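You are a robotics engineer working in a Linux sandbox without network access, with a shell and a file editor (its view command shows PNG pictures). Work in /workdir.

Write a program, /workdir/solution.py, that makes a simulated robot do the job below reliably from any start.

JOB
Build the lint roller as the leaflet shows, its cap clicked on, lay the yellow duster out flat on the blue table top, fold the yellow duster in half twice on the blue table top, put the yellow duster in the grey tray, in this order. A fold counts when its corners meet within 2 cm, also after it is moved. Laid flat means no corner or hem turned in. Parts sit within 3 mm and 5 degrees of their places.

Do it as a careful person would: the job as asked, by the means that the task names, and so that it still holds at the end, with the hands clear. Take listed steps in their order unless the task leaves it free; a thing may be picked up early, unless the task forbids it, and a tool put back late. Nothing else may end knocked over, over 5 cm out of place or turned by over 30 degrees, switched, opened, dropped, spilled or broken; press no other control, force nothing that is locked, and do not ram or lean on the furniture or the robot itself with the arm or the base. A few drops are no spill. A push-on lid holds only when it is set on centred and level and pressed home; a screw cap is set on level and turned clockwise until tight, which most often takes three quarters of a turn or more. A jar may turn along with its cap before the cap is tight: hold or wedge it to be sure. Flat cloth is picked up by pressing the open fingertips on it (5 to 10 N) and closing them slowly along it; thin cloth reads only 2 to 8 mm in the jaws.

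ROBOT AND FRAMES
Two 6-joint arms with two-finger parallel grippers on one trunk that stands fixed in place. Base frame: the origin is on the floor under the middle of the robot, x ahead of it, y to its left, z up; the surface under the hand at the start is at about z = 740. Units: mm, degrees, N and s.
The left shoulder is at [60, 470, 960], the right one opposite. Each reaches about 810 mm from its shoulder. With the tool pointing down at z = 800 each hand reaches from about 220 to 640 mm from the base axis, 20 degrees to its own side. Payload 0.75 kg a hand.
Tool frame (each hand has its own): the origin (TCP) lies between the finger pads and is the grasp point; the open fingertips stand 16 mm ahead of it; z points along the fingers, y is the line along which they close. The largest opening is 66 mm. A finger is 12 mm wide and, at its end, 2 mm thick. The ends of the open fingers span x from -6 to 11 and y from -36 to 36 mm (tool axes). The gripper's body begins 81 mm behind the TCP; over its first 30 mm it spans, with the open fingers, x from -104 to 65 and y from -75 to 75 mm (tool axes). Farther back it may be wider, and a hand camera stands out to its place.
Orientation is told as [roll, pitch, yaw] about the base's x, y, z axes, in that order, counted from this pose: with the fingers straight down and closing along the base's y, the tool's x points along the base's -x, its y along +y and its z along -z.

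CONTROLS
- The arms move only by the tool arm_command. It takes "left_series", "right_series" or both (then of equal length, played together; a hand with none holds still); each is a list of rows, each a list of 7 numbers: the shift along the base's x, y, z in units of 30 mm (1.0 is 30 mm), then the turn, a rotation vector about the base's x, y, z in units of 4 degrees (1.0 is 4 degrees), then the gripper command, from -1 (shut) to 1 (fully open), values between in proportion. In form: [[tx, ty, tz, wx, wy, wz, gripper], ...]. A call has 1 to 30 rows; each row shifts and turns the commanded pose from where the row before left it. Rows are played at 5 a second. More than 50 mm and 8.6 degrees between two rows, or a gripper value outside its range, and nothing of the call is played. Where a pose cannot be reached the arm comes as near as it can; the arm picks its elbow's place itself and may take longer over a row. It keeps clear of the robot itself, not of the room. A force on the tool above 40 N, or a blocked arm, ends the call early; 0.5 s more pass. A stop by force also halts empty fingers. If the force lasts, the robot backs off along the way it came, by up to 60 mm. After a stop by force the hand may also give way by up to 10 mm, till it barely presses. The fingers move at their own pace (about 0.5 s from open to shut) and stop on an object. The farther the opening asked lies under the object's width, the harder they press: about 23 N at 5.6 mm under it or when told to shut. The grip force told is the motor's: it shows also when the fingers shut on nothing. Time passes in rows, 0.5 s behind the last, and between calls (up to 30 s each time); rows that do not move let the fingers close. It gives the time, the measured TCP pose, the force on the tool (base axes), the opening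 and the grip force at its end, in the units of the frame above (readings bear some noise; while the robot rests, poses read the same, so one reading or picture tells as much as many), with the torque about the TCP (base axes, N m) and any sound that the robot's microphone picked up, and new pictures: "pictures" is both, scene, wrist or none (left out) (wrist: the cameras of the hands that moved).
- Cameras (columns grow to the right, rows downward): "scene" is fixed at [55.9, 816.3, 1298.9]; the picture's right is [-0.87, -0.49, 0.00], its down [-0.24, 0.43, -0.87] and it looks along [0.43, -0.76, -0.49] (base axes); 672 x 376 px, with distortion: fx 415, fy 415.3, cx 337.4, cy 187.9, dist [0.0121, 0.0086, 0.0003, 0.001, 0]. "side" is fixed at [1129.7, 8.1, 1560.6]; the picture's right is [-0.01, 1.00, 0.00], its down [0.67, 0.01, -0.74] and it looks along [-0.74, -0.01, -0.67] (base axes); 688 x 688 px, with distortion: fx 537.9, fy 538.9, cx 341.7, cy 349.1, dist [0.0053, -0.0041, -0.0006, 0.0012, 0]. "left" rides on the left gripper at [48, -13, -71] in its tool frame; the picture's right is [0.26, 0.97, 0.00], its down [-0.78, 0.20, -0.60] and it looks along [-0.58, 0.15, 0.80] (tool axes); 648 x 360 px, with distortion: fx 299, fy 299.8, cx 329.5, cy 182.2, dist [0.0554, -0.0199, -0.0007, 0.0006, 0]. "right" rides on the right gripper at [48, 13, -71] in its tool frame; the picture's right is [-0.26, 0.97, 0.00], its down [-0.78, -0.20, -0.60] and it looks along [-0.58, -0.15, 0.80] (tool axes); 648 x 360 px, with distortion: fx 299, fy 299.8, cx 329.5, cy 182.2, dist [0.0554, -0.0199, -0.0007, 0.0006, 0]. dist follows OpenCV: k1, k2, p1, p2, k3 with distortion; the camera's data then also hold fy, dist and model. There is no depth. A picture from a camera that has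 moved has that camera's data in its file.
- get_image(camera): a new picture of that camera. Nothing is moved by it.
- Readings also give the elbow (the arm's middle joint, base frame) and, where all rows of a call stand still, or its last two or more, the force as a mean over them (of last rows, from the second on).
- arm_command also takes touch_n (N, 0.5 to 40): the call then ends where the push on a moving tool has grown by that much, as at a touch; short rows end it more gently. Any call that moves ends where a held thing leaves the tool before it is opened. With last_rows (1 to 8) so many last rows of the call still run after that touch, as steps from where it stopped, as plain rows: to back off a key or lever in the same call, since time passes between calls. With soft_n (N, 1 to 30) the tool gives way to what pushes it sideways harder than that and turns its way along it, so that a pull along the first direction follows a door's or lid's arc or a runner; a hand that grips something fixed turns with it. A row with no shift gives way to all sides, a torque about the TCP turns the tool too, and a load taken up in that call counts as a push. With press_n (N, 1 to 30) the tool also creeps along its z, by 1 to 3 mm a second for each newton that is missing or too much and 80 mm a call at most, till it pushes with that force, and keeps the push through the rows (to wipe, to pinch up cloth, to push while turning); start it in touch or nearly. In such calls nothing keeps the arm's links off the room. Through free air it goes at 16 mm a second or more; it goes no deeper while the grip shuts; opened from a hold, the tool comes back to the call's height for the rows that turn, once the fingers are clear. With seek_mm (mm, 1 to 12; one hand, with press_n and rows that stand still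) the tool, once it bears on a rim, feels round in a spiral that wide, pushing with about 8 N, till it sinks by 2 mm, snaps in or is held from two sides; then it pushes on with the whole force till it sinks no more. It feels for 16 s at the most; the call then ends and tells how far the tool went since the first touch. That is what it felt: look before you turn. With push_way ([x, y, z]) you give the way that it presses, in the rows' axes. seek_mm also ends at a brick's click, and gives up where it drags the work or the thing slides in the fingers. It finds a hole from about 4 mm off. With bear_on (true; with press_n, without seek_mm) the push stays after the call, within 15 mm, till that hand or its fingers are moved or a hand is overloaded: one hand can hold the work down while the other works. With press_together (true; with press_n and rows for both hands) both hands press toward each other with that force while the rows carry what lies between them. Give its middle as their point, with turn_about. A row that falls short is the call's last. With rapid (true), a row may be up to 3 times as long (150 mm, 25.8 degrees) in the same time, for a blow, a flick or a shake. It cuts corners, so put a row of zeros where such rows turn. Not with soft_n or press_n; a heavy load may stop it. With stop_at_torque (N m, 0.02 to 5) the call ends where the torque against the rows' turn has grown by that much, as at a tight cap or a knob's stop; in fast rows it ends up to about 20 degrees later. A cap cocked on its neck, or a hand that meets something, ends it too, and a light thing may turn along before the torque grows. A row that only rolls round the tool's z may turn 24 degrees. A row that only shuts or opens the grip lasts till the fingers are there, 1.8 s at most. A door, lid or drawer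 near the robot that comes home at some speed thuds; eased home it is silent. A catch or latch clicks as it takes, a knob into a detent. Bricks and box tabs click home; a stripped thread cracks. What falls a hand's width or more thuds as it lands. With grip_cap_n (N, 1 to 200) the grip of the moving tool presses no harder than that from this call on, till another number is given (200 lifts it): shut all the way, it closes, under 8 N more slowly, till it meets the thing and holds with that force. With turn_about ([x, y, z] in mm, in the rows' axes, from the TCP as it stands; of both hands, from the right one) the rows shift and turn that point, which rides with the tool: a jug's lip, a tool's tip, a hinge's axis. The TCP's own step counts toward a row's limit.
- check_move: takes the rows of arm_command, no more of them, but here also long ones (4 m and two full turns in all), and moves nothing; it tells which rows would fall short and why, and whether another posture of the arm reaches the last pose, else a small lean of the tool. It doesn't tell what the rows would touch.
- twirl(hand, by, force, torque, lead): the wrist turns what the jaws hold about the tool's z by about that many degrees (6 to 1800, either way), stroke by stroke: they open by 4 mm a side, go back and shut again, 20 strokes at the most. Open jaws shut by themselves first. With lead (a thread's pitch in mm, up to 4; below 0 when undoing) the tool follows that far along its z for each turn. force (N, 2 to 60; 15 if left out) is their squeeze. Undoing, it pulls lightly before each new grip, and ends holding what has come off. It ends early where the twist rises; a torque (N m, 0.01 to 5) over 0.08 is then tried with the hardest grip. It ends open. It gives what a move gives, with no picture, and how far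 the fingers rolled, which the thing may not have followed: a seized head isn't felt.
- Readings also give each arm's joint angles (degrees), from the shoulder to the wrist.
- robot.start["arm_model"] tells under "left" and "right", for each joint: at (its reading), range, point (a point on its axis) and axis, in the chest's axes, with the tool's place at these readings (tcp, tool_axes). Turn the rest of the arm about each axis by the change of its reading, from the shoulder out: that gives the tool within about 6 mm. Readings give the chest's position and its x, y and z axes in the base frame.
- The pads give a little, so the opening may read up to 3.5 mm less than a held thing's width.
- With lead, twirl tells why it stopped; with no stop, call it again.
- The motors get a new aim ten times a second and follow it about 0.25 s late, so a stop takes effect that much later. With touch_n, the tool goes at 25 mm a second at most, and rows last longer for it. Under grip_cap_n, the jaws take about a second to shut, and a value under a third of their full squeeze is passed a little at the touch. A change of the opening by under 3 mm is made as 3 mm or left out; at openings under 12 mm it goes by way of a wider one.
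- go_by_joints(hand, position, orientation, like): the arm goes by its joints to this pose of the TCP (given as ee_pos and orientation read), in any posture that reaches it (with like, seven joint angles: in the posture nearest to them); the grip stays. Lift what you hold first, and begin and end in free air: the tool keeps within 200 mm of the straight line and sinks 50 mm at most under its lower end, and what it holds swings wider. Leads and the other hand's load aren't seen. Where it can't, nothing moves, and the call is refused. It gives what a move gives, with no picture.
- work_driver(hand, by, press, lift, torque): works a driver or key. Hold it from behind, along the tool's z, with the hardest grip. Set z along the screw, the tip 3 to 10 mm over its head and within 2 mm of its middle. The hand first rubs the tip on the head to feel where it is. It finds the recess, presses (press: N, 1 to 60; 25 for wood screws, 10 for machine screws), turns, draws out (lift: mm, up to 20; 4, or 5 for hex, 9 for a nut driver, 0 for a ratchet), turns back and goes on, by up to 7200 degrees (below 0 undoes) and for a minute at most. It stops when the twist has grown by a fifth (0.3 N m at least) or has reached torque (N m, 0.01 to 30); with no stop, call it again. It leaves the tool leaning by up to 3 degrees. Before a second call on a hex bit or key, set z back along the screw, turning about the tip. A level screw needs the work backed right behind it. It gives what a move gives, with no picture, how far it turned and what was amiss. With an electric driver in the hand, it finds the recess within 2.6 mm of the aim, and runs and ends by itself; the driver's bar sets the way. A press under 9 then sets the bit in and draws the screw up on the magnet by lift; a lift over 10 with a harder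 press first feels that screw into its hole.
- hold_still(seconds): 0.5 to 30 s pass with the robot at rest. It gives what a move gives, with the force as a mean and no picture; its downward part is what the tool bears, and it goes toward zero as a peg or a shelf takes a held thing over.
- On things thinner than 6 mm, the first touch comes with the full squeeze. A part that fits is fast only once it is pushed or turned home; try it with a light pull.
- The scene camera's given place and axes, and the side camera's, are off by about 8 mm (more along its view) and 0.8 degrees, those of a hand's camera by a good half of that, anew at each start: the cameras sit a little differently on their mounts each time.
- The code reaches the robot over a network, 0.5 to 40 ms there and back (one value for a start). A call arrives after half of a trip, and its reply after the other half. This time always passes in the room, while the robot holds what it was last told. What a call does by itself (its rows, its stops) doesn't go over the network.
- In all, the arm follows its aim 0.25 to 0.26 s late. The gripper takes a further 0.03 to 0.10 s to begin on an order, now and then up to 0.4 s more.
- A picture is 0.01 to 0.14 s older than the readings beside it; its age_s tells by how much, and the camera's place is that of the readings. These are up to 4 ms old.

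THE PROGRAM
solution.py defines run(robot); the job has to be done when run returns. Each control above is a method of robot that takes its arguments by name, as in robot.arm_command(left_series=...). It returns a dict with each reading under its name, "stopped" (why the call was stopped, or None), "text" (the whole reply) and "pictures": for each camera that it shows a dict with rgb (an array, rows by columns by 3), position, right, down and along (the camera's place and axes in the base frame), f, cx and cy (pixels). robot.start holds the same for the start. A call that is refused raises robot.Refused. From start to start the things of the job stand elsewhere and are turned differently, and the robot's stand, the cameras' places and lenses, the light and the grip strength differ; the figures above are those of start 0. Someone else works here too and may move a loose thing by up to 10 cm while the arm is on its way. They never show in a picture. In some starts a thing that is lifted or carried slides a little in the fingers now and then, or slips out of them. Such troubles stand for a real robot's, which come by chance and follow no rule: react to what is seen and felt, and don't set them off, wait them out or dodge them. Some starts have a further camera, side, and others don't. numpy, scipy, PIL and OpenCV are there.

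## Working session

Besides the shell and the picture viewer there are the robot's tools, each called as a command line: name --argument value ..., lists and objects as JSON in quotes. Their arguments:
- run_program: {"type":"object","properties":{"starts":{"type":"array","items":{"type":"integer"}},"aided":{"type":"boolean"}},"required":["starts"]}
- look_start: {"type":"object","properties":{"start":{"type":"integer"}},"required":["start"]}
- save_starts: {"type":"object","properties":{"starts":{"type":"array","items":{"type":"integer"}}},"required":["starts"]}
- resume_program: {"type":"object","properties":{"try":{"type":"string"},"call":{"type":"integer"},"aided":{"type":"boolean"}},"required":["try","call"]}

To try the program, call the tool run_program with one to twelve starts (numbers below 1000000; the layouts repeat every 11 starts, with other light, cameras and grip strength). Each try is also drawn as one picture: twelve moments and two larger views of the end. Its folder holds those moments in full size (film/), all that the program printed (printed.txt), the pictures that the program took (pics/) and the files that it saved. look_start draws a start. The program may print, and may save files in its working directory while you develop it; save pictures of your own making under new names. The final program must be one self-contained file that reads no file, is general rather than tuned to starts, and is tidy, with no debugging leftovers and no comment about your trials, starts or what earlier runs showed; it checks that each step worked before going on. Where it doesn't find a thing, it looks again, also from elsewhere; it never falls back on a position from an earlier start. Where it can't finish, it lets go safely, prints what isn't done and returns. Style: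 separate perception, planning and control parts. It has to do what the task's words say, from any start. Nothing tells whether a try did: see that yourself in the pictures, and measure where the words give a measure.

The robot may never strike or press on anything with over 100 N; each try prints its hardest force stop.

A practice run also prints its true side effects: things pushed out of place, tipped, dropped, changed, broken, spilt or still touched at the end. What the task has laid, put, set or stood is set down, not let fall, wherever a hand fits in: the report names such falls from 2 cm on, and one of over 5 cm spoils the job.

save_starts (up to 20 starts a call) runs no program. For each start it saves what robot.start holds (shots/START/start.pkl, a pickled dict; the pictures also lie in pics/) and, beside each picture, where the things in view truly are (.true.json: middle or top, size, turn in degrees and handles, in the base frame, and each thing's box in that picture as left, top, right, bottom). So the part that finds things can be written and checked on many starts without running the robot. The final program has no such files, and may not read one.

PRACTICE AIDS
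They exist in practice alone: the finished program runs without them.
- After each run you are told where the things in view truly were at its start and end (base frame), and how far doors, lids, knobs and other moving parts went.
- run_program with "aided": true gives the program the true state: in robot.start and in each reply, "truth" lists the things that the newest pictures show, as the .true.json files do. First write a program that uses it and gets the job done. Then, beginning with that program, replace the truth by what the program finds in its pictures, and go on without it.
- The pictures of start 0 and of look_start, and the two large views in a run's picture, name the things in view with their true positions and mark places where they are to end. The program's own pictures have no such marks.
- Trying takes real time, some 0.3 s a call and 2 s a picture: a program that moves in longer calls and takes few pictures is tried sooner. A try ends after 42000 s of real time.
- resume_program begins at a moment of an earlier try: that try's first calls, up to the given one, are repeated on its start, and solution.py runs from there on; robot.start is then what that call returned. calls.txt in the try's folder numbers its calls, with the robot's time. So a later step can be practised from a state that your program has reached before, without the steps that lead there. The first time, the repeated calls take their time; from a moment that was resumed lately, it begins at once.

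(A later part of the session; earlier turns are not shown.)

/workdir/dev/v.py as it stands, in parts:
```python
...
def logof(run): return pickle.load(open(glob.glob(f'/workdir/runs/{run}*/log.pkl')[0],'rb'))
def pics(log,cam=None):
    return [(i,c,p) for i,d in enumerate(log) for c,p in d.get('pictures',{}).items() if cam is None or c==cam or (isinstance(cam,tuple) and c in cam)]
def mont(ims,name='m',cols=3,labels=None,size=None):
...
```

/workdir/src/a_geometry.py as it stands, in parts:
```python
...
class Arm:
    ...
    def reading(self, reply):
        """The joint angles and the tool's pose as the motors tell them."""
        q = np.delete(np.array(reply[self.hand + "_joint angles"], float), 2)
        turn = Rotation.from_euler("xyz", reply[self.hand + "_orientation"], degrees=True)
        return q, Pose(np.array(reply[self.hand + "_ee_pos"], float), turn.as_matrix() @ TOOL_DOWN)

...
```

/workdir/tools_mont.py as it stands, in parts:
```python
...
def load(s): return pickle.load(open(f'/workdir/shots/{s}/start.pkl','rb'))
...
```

```bash
cd /workdir && cat src/b_vision.py && cat dev/v.py
```

```text
# ======================================================================================
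# Perception: pictures, outlines and calibration
# ======================================================================================

def soft(value, low, high):
    """A ramp from 0 at low to 1 at high."""
    return np.clip((value - low) / (high - low), 0, 1).astype(np.float32)


class View:
    """A picture of a hand's camera, with the arm's readings at that moment."""

    def __init__(self, arm, picture, reply):
        self.arm = arm
        self.q, self.told = arm.reading(reply)
        self.opening = reply[arm.hand + "_grip_width"]
        self.play = np.zeros(6)
        self.rgb = np.asarray(picture["rgb"])
        self.smooth = cv2.GaussianBlur(self.rgb.astype(np.float32), (0, 0), 0.6)
        self.matrix = np.array([[picture["f"], 0, picture["cx"]],
                                [0, picture.get("fy", picture["f"]), picture["cy"]], [0, 0, 1.0]])
        self.distortion = np.array(picture.get("dist", np.zeros(5)), float)
        self.refresh()

    def refresh(self):
        """Take the arm's newest calibration over."""
        self.tool = self.arm.corrected(self.q, self.told, self.play)
        self.camera = self.tool @ self.arm.mount
        self.free = self._free_of_fingers()

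    def _free_of_fingers(self):
        mask = np.zeros(self.rgb.shape[:2], np.uint8)
        for side in (-1, 1):
            rings = [np.array([[x, side * (self.opening / 2 + y), z] for x in xs for y in ys])
                     for z, xs, ys in FINGER_SECTIONS]
            for near, far in zip(rings, rings[1:]):
                corners = self.project(np.vstack([near, far]), self.arm.mount)
                cv2.fillConvexPoly(mask, cv2.convexHull(np.clip(corners, -4e3, 4e3).astype(np.int32)), 1)
        free = cv2.dilate(mask, np.ones((7, 7), np.uint8)) == 0
        free[:4] = free[-3:] = free[:, :3] = free[:, -3:] = False
        return free

    def project(self, points, camera=None):
        local = (camera or self.camera).to_local(points)
        depth = np.maximum(local[..., 2], 1e-2)
        x, y = local[..., 0] / depth, local[..., 1] / depth
        k1, k2, p1, p2, k3 = self.distortion
        r2 = np.minimum(x * x + y * y, 1.8)
        gain = 1 + r2 * (k1 + r2 * (k2 + r2 * k3))
        xy = np.clip(x * y, -1, 1)
        u = x * gain + 2 * p1 * xy + p2 * (r2 + 2 * np.minimum(x * x, 2))
        v = y * gain + 2 * p2 * xy + p1 * (r2 + 2 * np.minimum(y * y, 2))
        return np.stack([u, v], -1) * np.diag(self.matrix)[:2] + self.matrix[:2, 2]

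    def rays(self, pixels):
        flat = cv2.undistortPoints(np.asarray(pixels, float).reshape(-1, 1, 2), self.matrix, self.distortion)
        return unit(np.column_stack([flat.reshape(-1, 2), np.ones(len(flat))]) @ self.camera.R.T)

    def on_level(self, pixels, z):
        """Where the pixels' rays meet the level z."""
        rays = self.rays(pixels)
        return self.camera.p + rays * ((z - self.camera.p[2]) / np.minimum(rays[:, 2], -0.05))[:, None]

    def sample(self, image, pixels):
        """The image's values at the pixels (rows by columns by 2), zero outside."""
        pixels = np.clip(pixels, -50, 2000).astype(np.float32)
        return cv2.remap(image, pixels[..., 0], pixels[..., 1], cv2.INTER_LINEAR)

    def shows(self, pixels):
        column, row = np.clip(np.round(pixels), 0, np.array(self.free.shape[::-1]) - 1).astype(int).T
        return self.free[row, column].T

    @property
    def colours(self):
        """How well each pixel fits each of the colours of the job, from 0 to 1."""
        if not hasattr(self, "_colours"):
            red, green, blue = np.moveaxis(np.log(self.smooth + 8), 2, 0)
            light, cool = (red + green + blue) / 3, blue - red
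            table = self.free & (cool > 0.15) & (blue > green + 0.05) & (light > 3.9)
            if table.sum() > 2000:
                light, cool = light - np.median(light[table]), cool - np.median(cool[table])
            else:
                light, cool = light - 4.85, cool - 0.4
            plain = soft(np.abs(red - green), 0.3, 0.2) * soft(np.abs(blue - green), 0.4, 0.25)
            self._colours = {
                "table": soft(cool, -0.28, -0.16) * soft(blue - green, 0.0, 0.06) * soft(light, -0.95, -0.7),
                "dark": soft(light, -0.4, -0.75),
                "grey": plain * soft(cool, -0.08, -0.2) * soft(light, -0.5, -0.25),
                "white": plain * soft(cool, -0.15, -0.28) * soft(light, -0.05, 0.2),
                "teal": soft(green - red, 0.35, 0.55) * soft(blue - green, 0.2, 0.08),
                "orange": soft(red - green, 0.22, 0.34) * soft(green - blue, 0.2, 0.35) * soft(light, -1.1, -0.7),
                "yellow": soft(1.0 * (green - blue) - 1.0 * np.abs(red - green - 0.1), 0.3, 0.55),
            }
        return self._colours

    def edges(self, pixels, normals, reach):
        """The best edge along each normal: its pixel, and its strength from 0 to 1."""
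        steps = np.arange(-reach - 1, reach + 1.01, 0.5)
        line = pixels[:, None] + steps[None, :, None] * normals[:, None]
        along = (normals[:, ::-1] * [-1, 1])[:, None]
        profile = sum(self.sample(self.smooth, line + k * along) for k in (-1, 0, 1)) / 3
        slope = norm(profile[:, 2:] - profile[:, :-2])
        before, here, after = slope[:, :-2], slope[:, 1:-1], slope[:, 2:]
        merit = np.sqrt(here) * (here >= before) * (here >= after) * np.exp(-0.78 * (steps[2:-2] / reach) ** 2)
        best = np.arange(len(pixels)), merit.argmax(1)
        a, b, c = before[best], here[best], after[best]
        offset = steps[2:-2][best[1]] + 0.5 * np.clip(0.5 * (a - c) / np.minimum(a - 2 * b + c, -1e-6), -1, 1)
        return pixels + offset[:, None] * normals, soft(b, 4, 16) * (merit[best] > 0)


# A finger's cross sections in the tool frame: z, the span in x, the span in y beyond the opening.
FINGER_SECTIONS = [(15.4, (-0.9, 8.7), (0, 2.2)), (-30, (-19, 21), (3, 22)), (-40, (-28, 31), (3, 28)),
                   (-52, (-26, 29), (3, 28)), (-66, (-19, 21), (3, 27))]

# Model points (in the frame of their owner) and the edges that were found for them.
Match = namedtuple("Match", "points pixels normals weights")


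def match_edges(view, pose, points, tangents, reach, camera=None):
    pixels = view.project(pose.to_world(points), camera)
    normals = unit(view.project(pose.to_world(points + 0.1 * tangents), camera) - pixels)[:, ::-1] * [1, -1]
    if not len(points):
        return Match(points, pixels, normals, np.zeros(0))
    found, weights = view.edges(pixels, normals, reach)
    return Match(points, found, normals, weights)


def misfit(view, pose, match, camera=None):
    """How far the model's points lie from their edges, in pixels."""
    return np.sum((view.project(pose.to_world(match.points), camera) - match.pixels) * match.normals, 1)


def calibrate_mount(view):
    """Find where the camera sits on the hand from the straight edges of the open fingers."""
    points, tangents = [], []
    for side in (-1, 1):
        def corner(x, y, z):
            return np.array([x, side * (view.opening / 2 + y), z])
        for a, b, share in ((corner(-0.9, 0, 15.4), corner(8.7, 0, 15.4), np.linspace(0.15, 0.85, 10)),
                            (corner(-0.9, 0, 15.4), corner(-17.2, 4.4, -30), np.linspace(0.03, 0.8, 25)),
                            (corner(8.7, 2.2, 15.4), corner(18.0, 21.4, -30), np.linspace(0.03, 0.8, 25))):
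            points.append(a + share[:, None] * (b - a))
            tangents.append(np.tile(unit(b - a), (len(share), 1)))
    points, tangents = np.vstack(points), np.vstack(tangents)
    tool, nominal = Pose(np.zeros(3), np.eye(3)), Arm(view.arm.hand).mount
    value = view.smooth.max(2)
    dark = cv2.morphologyEx((value < 0.42 * np.median(value[:100])).astype(np.uint8), cv2.MORPH_OPEN, np.ones((3, 3)))
    distance = np.minimum(sum(cv2.distanceTransform(m, cv2.DIST_L2, 3) for m in (dark, 1 - dark)), 10)
    shifts = np.mgrid[-14:15:1.5, -12:13:1.5, -14:15:2.0].reshape(3, -1).T
    pixels = view.project(points[None] - shifts[:, None], nominal)
    start = nominal.shifted(shifts[view.sample(10 - distance, pixels).mean(1).argmax()])
    step, spread = nominal.step_to(start), np.array([4, 4, 4, 0.3, 0.3, 0.3])
    for reach in (8, 5, 3, 2):
        match = match_edges(view, tool, points, tangents, reach, nominal.nudged(step))
        step = least_squares(lambda s: np.r_[match.weights * misfit(view, tool, match, nominal.nudged(s)),
                                             0.3 * s / spread], step, loss="cauchy", f_scale=reach / 3).x
    fits = np.abs(misfit(view, tool, match, nominal.nudged(step))) < 0.7
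    if np.mean(fits * match.weights) < 0.6:
        return False
    view.arm.mount = nominal.nudged(step)
    view.refresh()
    return True


def hidden_by(body, eye, points):
    """Which of the points the body hides from the eye."""
    origin = body.pose.to_local(eye)
    ray = body.pose.to_local(points) - origin
    ray[:, 2] += 1e-9
    a, b = np.sum(ray[:, :2] ** 2, 1) + 1e-12, ray[:, :2] @ origin[:2]
    hidden = np.zeros(len(points), bool)
    for radius, bottom, top, sides in SHAPES[body.name].prisms:
        square = b * b - a * (origin[:2] @ origin[:2] - (radius - (0.9 if sides else 0.3)) ** 2)
        root = np.sqrt(np.maximum(square, 0))
        ends = (np.array([[bottom + 0.2], [top - 0.2]]) - origin[2]) / ray[:, 2]
        enter = np.maximum.reduce([(-b - root) / a, ends.min(0), np.zeros_like(a)])
        leave = np.minimum.reduce([(-b + root) / a, ends.max(0), np.ones_like(a)])
        hidden |= (square > 0) & (leave > enter)
    return hidden


def outline(view, body, others=(), flats=False):
    """The visible points of a body's outline and their tangents, in the body's frame.

    With flats, a ten-sided prism is known to have flats that face the body's y axis.
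    """
    shape, eye = SHAPES[body.name], body.pose.to_local(view.camera.p)
    points, tangents = [], []
    rims = [(r, h, sides) for r, *ends, sides in shape.prisms for h in ends if r > 6 or h == ends[0]]
    for radius, height, sides in rims + [(r, h, 0) for r, h in shape.circles]:
        count = int(np.clip(600 * radius / norm(eye - height * UP), 12, 90))
        angle = (np.arange(count) + 0.5) * 360 / count
        facing = (angle // 36 + 0.5) * 36 if sides and flats else angle
        if sides and flats:
            radius = 0.97 * radius / np.cos(np.radians(angle - facing))
        points.append(np.column_stack([*(radius * toward(angle)), np.full(count, height)]))
        tangents.append(np.column_stack([*toward(facing + 90), np.zeros(count)]))
    for radius, bottom, top, sides in shape.prisms:
        if top - bottom > 8 and norm(eye[:2]) > 1.2 * radius:
            heights = np.linspace(bottom + 2, top - 2, int((top - bottom) / 3))
            for side in (-1, 1):
                angle = heading(eye) + side * np.degrees(np.arccos(radius / norm(eye[:2])))
                place = 1.02 * radius * toward(round(angle / 36) * 36) if sides and flats else radius * toward(angle)
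                points.append(np.array([at_height(place, h) for h in heights]))
                tangents.append(np.tile(UP, (len(heights), 1)))
    points, tangents = np.vstack(points), np.vstack(tangents)
    world = body.pose.to_world(points)
    seen = view.shows(view.project(world))
    for other in (body, *others):
        seen &= ~hidden_by(other, view.camera.p, world)
    return points[seen], tangents[seen]


def match_body(view, body, reach, others=(), flats=False):
    return match_edges(view, body.pose, *outline(view, body, others, flats), reach)


# A fitted body, the share of its outline that was found, and the edges that were matched.
Fit = namedtuple("Fit", "body quality match")


def fit_body(view, body, spread, reach=6, others=(), flats=False, pivot=0.0, start=None):
    """Fit a body's pose to the edges in a view.

    spread tells how far it may be off (shifts and turns in its own axes, about the point
    at the height pivot on its axis); start is a first guess of that step.
    """
    lift = Pose(pivot * UP, np.eye(3))
    centre, spread = body.pose @ lift, np.asarray(spread, float)

    def moved(step):
        return centre.nudged(step) @ lift.inverse()

    step = np.zeros(6) if start is None else np.array(start, float)
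    for width in (reach, 0.7 * reach, 0.45 * reach, 2.0, 2.0):
        width = max(width, 2.0)
        match = match_body(view, Body(body.name, moved(step)), width, others, flats)
        if len(match.points) < 12:
            return Fit(body, 0.0, match)
        for _ in range(3):
            error = misfit(view, moved(step), match)
            slope = np.column_stack([(misfit(view, moved(step + 0.01 * e), match) - error) / 0.01 for e in np.eye(6)])
            weight = match.weights / (1 + (3.5 * error / width) ** 2) / (0.6 * width) ** 2
            step = step - np.linalg.solve(slope.T @ (weight[:, None] * slope) + np.diag(spread ** -2.0),
                                          slope.T @ (weight * error) + step / spread ** 2)
    slack = 0.6 + 150 / norm(moved(step).to_world(match.points) - view.camera.p).mean()
    found = match.weights * (np.abs(misfit(view, moved(step), match)) < min(slack, 1.6))
    return Fit(Body(body.name, moved(step)), float(found.mean()), match)


# What shows around a standing thing's axis at the height of its plainest face:
# rings (inner radius, outer radius) with the colour that is there, or with "-" isn't.
LOOKS = {
    "stand": (101.2, [(11, 25, "teal"), (32, 37, "-teal")]),
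    "ring": (12, [(8, 14, "dark"), (20, 25, "-dark"), (20, 25, "table")]),
    "drum": (88, [(0, 3.5, "dark"), (8, 15, "grey"), (8, 15, "-dark")]),
    "roll": (100, [(0, 17, "dark"), (20.8, 22.6, "white")]),
    "cap": (6, [(0, 19, "teal"), (27, 32, "-teal"), (27, 32, "table")]),
    "cover": (125, [(0, 24, "orange"), (30, 34, "-orange")]),
}


def level_grid(low, high, z, pitch):
    """Points on a level, pitch apart: rows along x, columns along y."""
    xs, ys = (np.arange(a, b, pitch) for a, b in zip(low, high))
    return np.stack([*np.meshgrid(xs, ys, indexing="ij"), np.full((len(xs), len(ys)), z)], -1)


def find_standing(view, name, low, high, spread):
    """The fits of the best places, within a rectangle, at which the thing may stand."""
    height, rings = LOOKS[name]
    grid = level_grid(np.subtract(low, 40), np.add(high, 40), TABLE_Z + height, 1.5)
    pixels = view.project(grid)
    seen = view.sample(view.free.astype(np.float32), pixels)
    radius = 1.5 * norm(np.moveaxis(np.mgrid[-25:26, -25:26], 0, -1))
    score = np.ones(seen.shape, np.float32)
    for inner, outer, colour in rings:
        kernel = ((radius >= inner) & (radius <= outer)).astype(np.float32)
        kernel /= kernel.sum()
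        value = view.sample(view.colours[colour.lstrip("-")], pixels)
        value = 1 - value if colour[0] == "-" else value
        cover = cv2.filter2D(seen, -1, kernel, borderType=cv2.BORDER_CONSTANT)
        score *= cv2.filter2D(value * seen, -1, kernel, borderType=cv2.BORDER_CONSTANT) / np.maximum(cover, 0.75)
    if name == "cover":
        light = view.sample(np.log(view.smooth[..., 1] + 8), pixels)
        top, rim = (((radius > a) & (radius < b)).astype(np.float32) for a, b in ((21, 26), (29, 34)))
        score *= soft(cv2.filter2D(light, -1, top / top.sum() - rim / rim.sum()), -0.3, 0.3)
    fits = []
    for _ in range(3):
        row, column = np.unravel_index(score.argmax(), score.shape)
        if score[row, column] < 0.2:
            break
        fit = fit_body(view, Body(name, upright(grid[row, column])), spread, pivot=height)
        if len(fit.match.points) >= 25:
            fits.append(fit._replace(quality=fit.quality * min(1.0, 0.4 + score[row, column])))
        cv2.circle(score, (int(column), int(row)), 14, 0, -1)
    return sorted(fits, key=lambda fit: -fit.quality)


def face_centre(body):
    return body.pose.to_world(LOOKS[body.name][0] * UP)


def agreeing(sightings, within):
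    """Of (view, fit) pairs, the best group that tells one place, one fit a view."""
    best, best_weight = [], 0.0
    for _, seed in sightings:
        group = {}
        for view, fit in sorted(sightings, key=lambda pair: pair[1].quality):
            if norm(face_centre(fit.body) - face_centre(seed.body)) < within:
                group[view] = fit
        weight = sum(fit.quality ** 3 for fit in group.values())
        if weight > best_weight:
            best, best_weight = list(group.items()), weight
    return best


def calibrate_joints(arms, sightings):
    """Solve for the joints' offsets and the places of the things that the views show.

    sightings maps a thing's name to its (view, fit) pairs. Returns the things as bodies.
    """
    views = list({view: None for pairs in sightings.values() for view, _ in pairs})
    places = {name: np.median([face_centre(fit.body)[:2] for _, fit in pairs], 0) for name, pairs in sightings.items()}
    matches = {(view, name): fit.match for name, pairs in sightings.items() for view, fit in pairs}
    index, count = {}, 0
    for key, size in [(arm, 6) for arm in arms] + [(view, 6) for view in views] + [(name, 2) for name in places]:
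        index[key], count = np.arange(count, count + size), count + size
    priors = {arm: np.array([0.6, 0.6, 0.6, 2, 2, 3]) for arm in arms}
    priors.update({view: np.array([0.1, 0.1, 0.1, 0.15, 0.15, 0.2]) for view in views})
    for tolerance in (40, 15, 6, 3, 1.5, 1, 0.7, 0.7):
        bodies = {name: Body(name, upright(xy)) for name, xy in places.items()}
        normal, gradient = 1e-6 * np.eye(count), np.zeros(count)
        for key, spread in priors.items():
            normal[index[key], index[key]] += spread ** -2.0
            gradient[index[key]] += (key.play if key in views else key.offsets) / spread ** 2
        for view in views:
            varied = [view.arm.corrected(view.q, view.told, view.play + 0.01 * e) @ view.arm.mount for e in np.eye(6)]
            for name, body in bodies.items():
                if (view, name) not in matches:
                    continue
                if tolerance <= 1:
                    matches[view, name] = match_body(view, body, 2.5, [b for b in bodies.values() if b is not body])
                match = matches[view, name]
                error = misfit(view, body.pose, match)
                by_joint = [misfit(view, body.pose, match, camera) for camera in varied]
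                by_place = [misfit(view, body.pose.shifted(0.01 * e), match) for e in np.eye(3)[:2]]
                slope = (np.column_stack(2 * by_joint + by_place) - error[:, None]) / 0.01
                weight = match.weights / (1 + (error / tolerance) ** 2) / (1 + 0.3 * tolerance) ** 2
                rows = np.r_[index[view.arm], index[view], index[name]]
                normal[np.ix_(rows, rows)] += slope.T @ (weight[:, None] * slope)
                gradient[rows] += slope.T @ (weight * error)
        step = -np.linalg.solve(normal, gradient)
        for arm in arms:
            arm.offsets = arm.offsets + step[index[arm]]
        for view in views:
            view.play = view.play + step[index[view]]
            view.refresh()
        places = {name: xy + step[index[name]] for name, xy in places.items()}
    return {name: Body(name, upright(xy)) for name, xy in places.items()}
import pickle,cv2,numpy as np,glob,sys
def logof(run): return pickle.load(open(glob.glob(f'/workdir/runs/{run}*/log.pkl')[0],'rb'))
def pics(log,cam=None):
    return [(i,c,p) for i,d in enumerate(log) for c,p in d.get('pictures',{}).items() if cam is None or c==cam or (isinstance(cam,tuple) and c in cam)]
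def mont(ims,name='m',cols=3,labels=None,size=None):
    ims=[np.ascontiguousarray(i).copy() for i in ims]
    if size is None: size=(ims[0].shape[1],ims[0].shape[0])
    ims=[cv2.resize(i,size,interpolation=cv2.INTER_AREA if i.shape[1]>size[0] else cv2.INTER_CUBIC) for i in ims]
    ims=[np.dstack([i]*3) if i.ndim==2 else i for i in ims]
    if labels is not None:
        for i,l in zip(ims,labels): cv2.putText(i,str(l),(5,20),0,0.6,(255,0,0),2)
    while len(ims)%cols: ims.append(np.zeros_like(ims[0]))
    m=np.vstack([np.hstack(ims[i:i+cols]) for i in range(0,len(ims),cols)])
    cv2.imwrite(f'/workdir/view/{name}.png',m[...,::-1])
```

```bash
cd /workdir && cat dev/t1.py && cat dev/lib0.py && cat solution.py && cat runs/003_start0/calls.txt | head -40 && cat shots/0/pics/000_scene.true.json | head -c 5000
```

```text
from v import *; from sol import *; import time
np.set_printoptions(suppress=True,linewidth=200,precision=2)
NAMES={'lint roller handle':'stand','bearing ring':'ring','roller drum':'drum','fresh lint roll':'roll','roller end cap':'cap','roller cover':'cover'}
print(Arm('left').mount,Arm('right').mount)
for run in ('003_start0','003_start4','003_start7'):
    L=logof(run); arms={h:Arm(h) for h in HANDS}; t0=time.time()
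    tr={NAMES[t['name']]:np.array(t['centre'][:2]) for d in L for t in d.get('truth',[]) if t['name'] in NAMES}
    for h in HANDS: print(calibrate_mount(View(arms[h],L[0]['pictures'][h],L[0])),arms[h].mount.p-Arm(h).mount.p)
    views=[View(arms[c],p,L[i]) for i,c,p in pics(L,HANDS) if (c=='left' and i in (1,17,18,19,20,25,26,27)) or (c=='right' and i in (28,29,30,32,33))]
    S={}
    for n in LOOKS:
        al=[(v,f) for v in views for f in find_standing(v,n,(180,-250),(700,520),[10,10,10,3,3,1]) ]
        good=agreeing([x for x in al if x[1].quality>.45],45); S[n]=good
        print(n,'in',[round(f.quality,2) for v,f in good],'out',[(round(f.quality,2),int(norm(face_centre(f.body)[:2]-tr[n]))) for v,f in al if not any(f is g for _,g in good)])
    t1=time.time(); B=calibrate_joints(list(arms.values()),S)
    print(t1-t0,time.time()-t1,arms['left'].offsets,arms['right'].offsets,[B[n].pose.p[:2]-tr[n] for n in B])
import numpy as np, pickle, time, os
from scipy.spatial.transform import Rotation as Rot
R0=np.diag([-1.,1.,-1.])
def rpy2R(o): return Rot.from_euler('xyz',o,degrees=True).as_matrix()@R0
def R2rpy(R): return Rot.from_matrix(R@R0).as_euler('xyz',degrees=True)
def rotv(v): return Rot.from_rotvec(np.radians(v)).as_matrix()
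def logR(R): return np.degrees(Rot.from_matrix(R).as_rotvec())
def tool(yaw=0,pitch=0,roll=0): return rpy2R([roll,pitch,yaw])
class Rig:
    def __init__(s,robot):
        s.r=robot; s.last=robot.start; s.log=[]; s.t0=time.time()
        s.cmd={h:s.pose(h) for h in ('left','right')}
        s.grip={h:(1.0 if s.last[h+'_grip_width']>60 else -1.0) for h in ('left','right')}
        s.keep('start',robot.start)
    def pose(s,h): return np.array(s.last[h+'_ee_pos']),rpy2R(s.last[h+'_orientation'])
    def keep(s,tag,r):
        d={k:v for k,v in r.items() if k!='text'}; d['tag']=tag; d['cmd']=dict(s.cmd); s.log.append(d)
    def save(s): pickle.dump(s.log,open('log.pkl','wb'))
    def show(s,tag,h):
        r=s.last
        print(f"{tag:14s} {h[0]} t={r['time_s']} rt={time.time()-s.t0:.0f}",r[h+'_ee_pos'],r[h+'_orientation'],'F',r.get(h+'_mean force',r[h+'_force']),'w',r[h+'_grip_width'],r[h+'_finger_force'],'cmd',np.round(s.cmd[h][0],1),r['stopped'] or '', r.get('sound',''))
    def rows(s,h,rows,tag='',**kw): return s.send({h:rows},tag,**kw)
    def send(s,series,tag='',**kw):
        n=max(len(v) for v in series.values())
        for i in range(0,n,30):
            k=dict(kw)
            if i+30<n: k.pop('pictures',None)
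            part={h:[list(map(float,x)) for x in v[i:i+30]] for h,v in series.items()}
            r=s.r.arm_command(**{h+'_series':v for h,v in part.items()},**k)
            s.last=r
            for h,v in part.items():
                p,R=s.cmd[h]
                for x in v: p=p+30*np.array(x[:3]); R=rotv(4*np.array(x[3:6]))@R
                s.cmd[h]=(p,R); s.grip[h]=v[-1][6]
                if r['stopped'] or 'press_n' in kw or 'soft_n' in kw: s.cmd[h]=s.pose(h)
            s.keep(tag,r)
            if r['stopped']: print('STOP',r['text']); break
        if tag:
            for h in series: s.show(tag,h)
        return r
    def go(s,goals,tag='',step=40,turn=7,hold=1,grip=None,**kw):
        d={}
        for h,(p,R) in goals.items():
            p0,Q=s.cmd[h]
            d[h]=((np.array(p,float)-p0) if p is not None else np.zeros(3), logR(R@Q.T) if R is not None else np.zeros(3))
        n=int(max(1,*[np.ceil(max(np.linalg.norm(a)/step,np.linalg.norm(b)/turn)) for a,b in d.values()]))
        ser={}
        for h,(a,b) in d.items():
            g=s.grip[h] if grip is None else grip
            ser[h]=[[*(a/n/30),*(b/n/4),g]]*n+[[0]*6+[g]]*hold
        return s.send(ser,tag,**kw)
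    def move(s,h,p,R=None,tag='',**kw): return s.go({h:(p,R)},tag,**kw)
    def pic(s,cam,tag=''):
        r=s.r.get_image(camera=cam); d=dict(s.last); d['pictures']=r['pictures']
        if 'truth' in r: d['truth']=r['truth']
        s.keep(tag,d); return r['pictures'][cam]
    def truth(s,name):
        for d in reversed(s.log):
            for t in d.get('truth',[]):
                if t['name']==name: return t
def look_pose(h,eye,target,spin=0):
    """tool pose with camera at eye looking at target, picture 'down' pointing up/away"""
    sg=1 if h=='left' else -1
    cp=np.array([48,-13*sg,-71.]); along=np.array([-.58,.15*sg,.8]); right=np.array([.26*sg,.97,0])
    along/=np.linalg.norm(along); right-=along*(right@along); right/=np.linalg.norm(right)
    Rc=np.column_stack([right,np.cross(along,right),along])
    a=np.array(target,float)-eye; a/=np.linalg.norm(a)
    r=np.cross([0,0,1.],a); r/=np.linalg.norm(r)
    W=rotv(a*spin)@np.column_stack([r,np.cross(a,r),a])
    R=W@Rc.T
    return np.array(eye)-R@cp,R
import sys; sys.path.insert(0,'/workdir/dev')
sys.stdout=open('out.txt','w',buffering=1)
from lib0 import *
def run(robot):
    g=Rig(robot); L='left'; R='right'
    g.move(L,[350,250,1080],tool(-30,-20))
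    g.move(L,*look_pose(L,np.array([400,200,1060.]),[400,-120,1110]),'obs',hold=2)
    for yaw in (0,30,60,90,120,150,180,90,0,-30,-60,-90):
        g.move(R,[400,-120,960],tool(yaw),'r',hold=2); g.pic(L)
    g.move(R,[400,-120,960],tool(0),'r',hold=2)
    for o in ((90,-30),(90,-60),(90,-90)):
        g.move(R,[400,-80,1060],tool(*o),'r',hold=2); g.pic(L)
    for s in (45,90,135):
        g.move(R,[400,-80,1060],tool(90,-90)@rotv([0,0,s]),'r',hold=2); g.pic(L)
    g.move(R,[400,-80,1060],tool(90,-90),'r',hold=2)
    g.move(R,[400,-120,1000],tool(90,-30),'r',hold=2)
    g.move(R,[400,-120,960],tool(0),'r',hold=2,grip=0)
    for yaw in (0,45,90,135):
        g.move(R,[400,-120,960],tool(yaw),'r',hold=2); g.pic(L)
    g.save()
1 1.8 s arm_command
2 3.3 s arm_command
3 4.9 s arm_command
4 6.4 s arm_command
5 8.0 s arm_command
6 9.7 s arm_command
7 11.5 s arm_command
8 12.8 s arm_command
9 14.2 s arm_command
10 15.7 s arm_command
11 17.0 s arm_command
12 19.0 s arm_command
13 20.5 s arm_command
14 22.5 s arm_command
15 26.0 s arm_command
16 27.8 s arm_command
17 29.3 s arm_command
18 31.2 s arm_command
19 33.2 s arm_command
20 34.5 s arm_command
21 36.5 s arm_command
22 38.0 s arm_command
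23 39.8 s arm_command
24 41.7 s arm_command
25 44.4 s arm_command
26 46.0 s arm_command
27 47.5 s arm_command
28 50.7 s arm_command
29 52.0 s arm_command
30 53.4 s arm_command
31 54.7 s arm_command
32 56.7 s arm_command
33 59.8 s arm_command
34 60.8 s arm_command
35 62.8 s arm_command
36 65.1 s arm_command
{"time_s": 0.0, "things": [{"name": "roller drum", "centre": [359.0, 143.0, 784.0], "size": [37.0, 35.0, 88.0], "yaw": 127.0, "tilt": 0, "foot_top_z": [740.0, 828.0], "box": [357, 199, 375, 242]}, {"name": "bearing ring", "centre": [234.0, 122.0, 746.0], "size": [33.0, 31.0, 12.0], "yaw": 3.0, "tilt": 0, "foot_top_z": [740.0, 752.0], "box": [414, 241, 431, 255]}, {"name": "fresh lint roll", "centre": [332.0, 284.0, 790.0], "size": [47.0, 47.0, 100.0], "yaw": -126.0, "tilt": 0, "foot_top_z": [740.0, 840.0], "box": [333, 230, 359, 287]}, {"name": "roller cover", "centre": [460.0, 396.0, 802.0], "size": [55.0, 55.0, 125.0], "yaw": -13.0, "tilt": 0, "foot_top_z": [740.0, 865.0], "box": [234, 229, 272, 302]}, {"name": "roller end cap", "centre": [259.0, 361.0, 749.0], "size": [44.0, 42.0, 18.0], "yaw": 2.0, "tilt": 0, "foot_top_z": [740.0, 758.0], "box": [349, 309, 374, 331]}, {"name": "yellow duster", "centre": [444.0, -84.0, 762.0], "corners": [[485.0, 10.0, 771.0], [379.0, -18.0, 742.0], [399.0, -205.0, 741.0], [444.0, -209.0, 741.0]], "top_z": 802.0, "own_corners": [[485.0, 10.0, 771.0], [437.0, -81.0, 741.0], [375.0, -159.0, 743.0], [514.0, -82.0, 759.0]], "lies_open": 0.18, "box": [344, 157, 408, 201]}, {"name": "blue table top", "top": [560.0, -45.0, 740.0], "size": [1250.0, 700.0], "yaw": -90.0}, {"name": "tray", "top": [390.0, -390.0, 744.0], "size": [238.0, 238.0], "yaw": -90.0}, {"name": "lint roller handle", "centre": [490.0, 225.0, 849.0], "size": [56.0, 56.0,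 207.0], "yaw": -90.0, "tilt": 0, "foot_top_z": [746.0, 953.0], "box": [280, 150, 307, 223]}, {"name": "grey tray", "centre": [390.0, -390.0, 755.0], "size": [250.0, 250.0, 30.0], "yaw": -90.0, "tilt": 0, "foot_top_z": [740.0, 770.0], "box": [380, 120, 479, 170]}, {"name": "leaflet", "centre": [701.0, 298.0, 873.0], "size": [420.0, 193.0, 265.0], "yaw": -74.0, "tilt": 0, "foot_top_z": [740.0, 1005.0], "box": [73, 85, 274, 301]}]}
```

View /workdir/start0/pics/000_side.png

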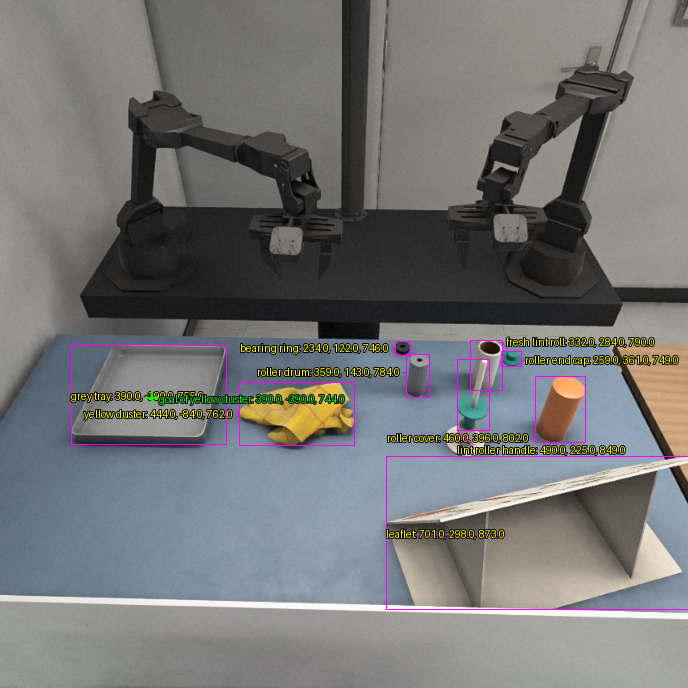

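```bash
cd /workdir/dev && cat > t2.py <<'E'
from v import *; from sol import *
np.set_printoptions(suppress=True,linewidth=200,precision=0)
L=logof('003_start4'); arms={h:Arm(h) for h in HANDS}
ims=[];lab=[]
for i,c,p in pics(L,HANDS):
    if (c=='left' and i in (1,17,18,19,20,25,26,27)) or (c=='right' and i in (28,29,30,32,33,34,35)):
        q,t=arms[c].reading(L[i]); print(i,c,t.p,np.array(L[i][c+'_orientation']),q); ims.append(p['rgb'][::-1,::-1]); lab.append(i)
mont(ims,cols=4,labels=lab,size=(432,240))
print([k for k in L[3]]); print(L[0]['truth'][0])
E
python3 t2.py; python3 - <<'E'
import pickle,numpy as np,json
for s in range(20):
    d=pickle.load(open(f'/workdir/shots/{s}/start.pkl','rb'))
    print(s,d['left_ee_pos'],d['right_ee_pos'],d['chest position'],d['left_grip_width'])
E
```

```text
1 left [ 331.  246. 1080.] [ 0.  0. -0.] [40. -1. 88.  0. 94. 39.]
17 left [ 374.  276. 1048.] [ 0. 20.  0.] [ 27.  14.  76.  10. 108.  28.]
18 left [ 372.  372. 1049.] [ -1.  21. -30.] [ 19.   7.  85.  -3. 108. -11.]
19 left [ 370.  176. 1050.] [ 0. 20.  0.] [ 38.  25.  59.  13. 112.  41.]
20 left [ 370.  237. 1074.] [  1.  28. -19.] [ 34.  25.  56.   8. 126.  18.]
25 left [298. 170. 982.] [ -3.   7. -34.] [49. 10. 93.  5. 84. 14.]
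26 left [278. 263. 984.] [ -4.   7. -35.] [ 41.  -5. 111.   4.  81.   5.]
27 left [ 279.  364. 1036.] [ -6.  -4. -35.] [ 21. -23. 118.   6.  83. -16.]
28 right [ 338.    8. 1049.] [ -4. -18.  75.] [ 60.  28.  54.   1.  80. -14.]
29 right [422.  71. 954.] [ -5. -24.  87.] [ 53.  54.  27.   9.  76. -33.]
30 right [448. 110. 919.] [ -9. -36.  94.] [ 52.  61.  25.  18.  62. -43.]
32 right [358. -25. 945.] [ -3. -22.  99.] [ 51.  26.  78.  16.  60. -54.]
33 right [ 400. -118. 1051.] [ 1. 10. 30.] [ 45.  41.  30.   4. 119.  16.]
34 right [ 407. -120. 1051.] [ 1. 12. 26.] [ 43.  46.  21.   6. 125.  20.]
35 right [ 358. -298. 1052.] [-1.  8. 25.] [30.  3. 89. -0. 97.  4.]
['stopped', 'time_s', 'left_ee_pos', 'left_orientation', 'left_force', 'left_mean force', 'left_ft_torque', 'left_grip_width', 'left_finger_force', 'left_joint angles', 'left_elbow', 'right_ee_pos', 'right_orientation', 'right_force', 'right_mean force', 'right_ft_torque', 'right_grip_width', 'right_finger_force', 'right_joint angles', 'right_elbow', "left joints allow a turn about the tool's z of", "right joints allow a turn about the tool's z of", 'chest position', 'chest axes', 'truth', 'pictures', 'tag', 'cmd']
{'name': 'roller drum', 'centre': [251.0, 101.0, 784.0], 'size': [37.0, 35.0, 88.0], 'yaw': -35.0, 'tilt': 0, 'foot_top_z': [740.0, 828.0]}
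0 [347.0, 232.9, 1046.8] [342.4, -83.0, 1020.3] [0.0, 0.1, 960.0] 65.9
1 [307.1, 175.4, 1119.6] [338.2, -99.9, 1043.0] [0.0, -0.2, 960.1] 66.0
2 [318.1, 155.4, 1062.3] [277.4, -81.3, 1082.4] [-0.1, 0.1, 960.0] 66.1
3 [293.7, 199.3, 1120.8] [332.6, -117.9, 1021.4] [0.0, -0.0, 960.0] 65.9
4 [364.8, 205.2, 1046.9] [339.5, -93.4, 1020.5] [0.1, 0.1, 959.8] 66.0
5 [333.5, 350.2, 1064.0] [349.7, -38.5, 1019.6] [0.0, 0.1, 960.0] 65.9
6 [314.9, 162.1, 1075.4] [282.0, -61.1, 1090.2] [0.0, -0.1, 960.1] 66.1
7 [330.4, 125.6, 1021.3] [321.0, -147.8, 1021.9] [0.0, -0.1, 959.8] 65.9
8 [366.6, 201.4, 1021.9] [275.9, -85.9, 1076.3] [-0.0, -0.2, 959.8] 66.0
9 [265.7, 116.0, 1078.1] [326.0, -134.7, 1021.7] [-0.1, -0.0, 960.1] 66.1
10 [267.3, 111.6, 1069.0] [272.0, -97.9, 1085.6] [0.0, -0.2, 959.9] 65.9
11 [340.6, 242.3, 1068.0] [337.6, -101.2, 1020.5] [-0.1, -0.0, 960.1] 66.0
12 [384.2, 254.5, 1022.4] [338.6, -97.6, 1020.5] [0.1, -0.0, 960.0] 66.0
13 [353.4, 223.7, 1046.0] [269.1, -106.4, 1066.0] [0.0, -0.3, 959.9] 65.9
14 [316.6, 159.7, 1083.2] [346.8, -62.7, 1020.6] [-0.1, -0.0, 959.9] 66.0
15 [288.4, 207.3, 1146.7] [336.6, -104.5, 1020.9] [-0.0, -0.0, 960.0] 66.0
16 [433.9, 414.2, 1051.1] [286.8, -28.9, 1064.4] [0.1, -0.1, 960.0] 65.9
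17 [313.4, 165.5, 1062.5] [277.8, -78.4, 1067.1] [-0.0, -0.2, 960.1] 66.0
18 [336.9, 106.4, 1020.7] [320.0, -149.9, 1021.9] [0.0, 0.0, 960.0] 65.9
19 [325.5, 138.6, 1021.9] [270.2, -102.7, 1061.1] [0.0, -0.1, 960.0] 66.1
```

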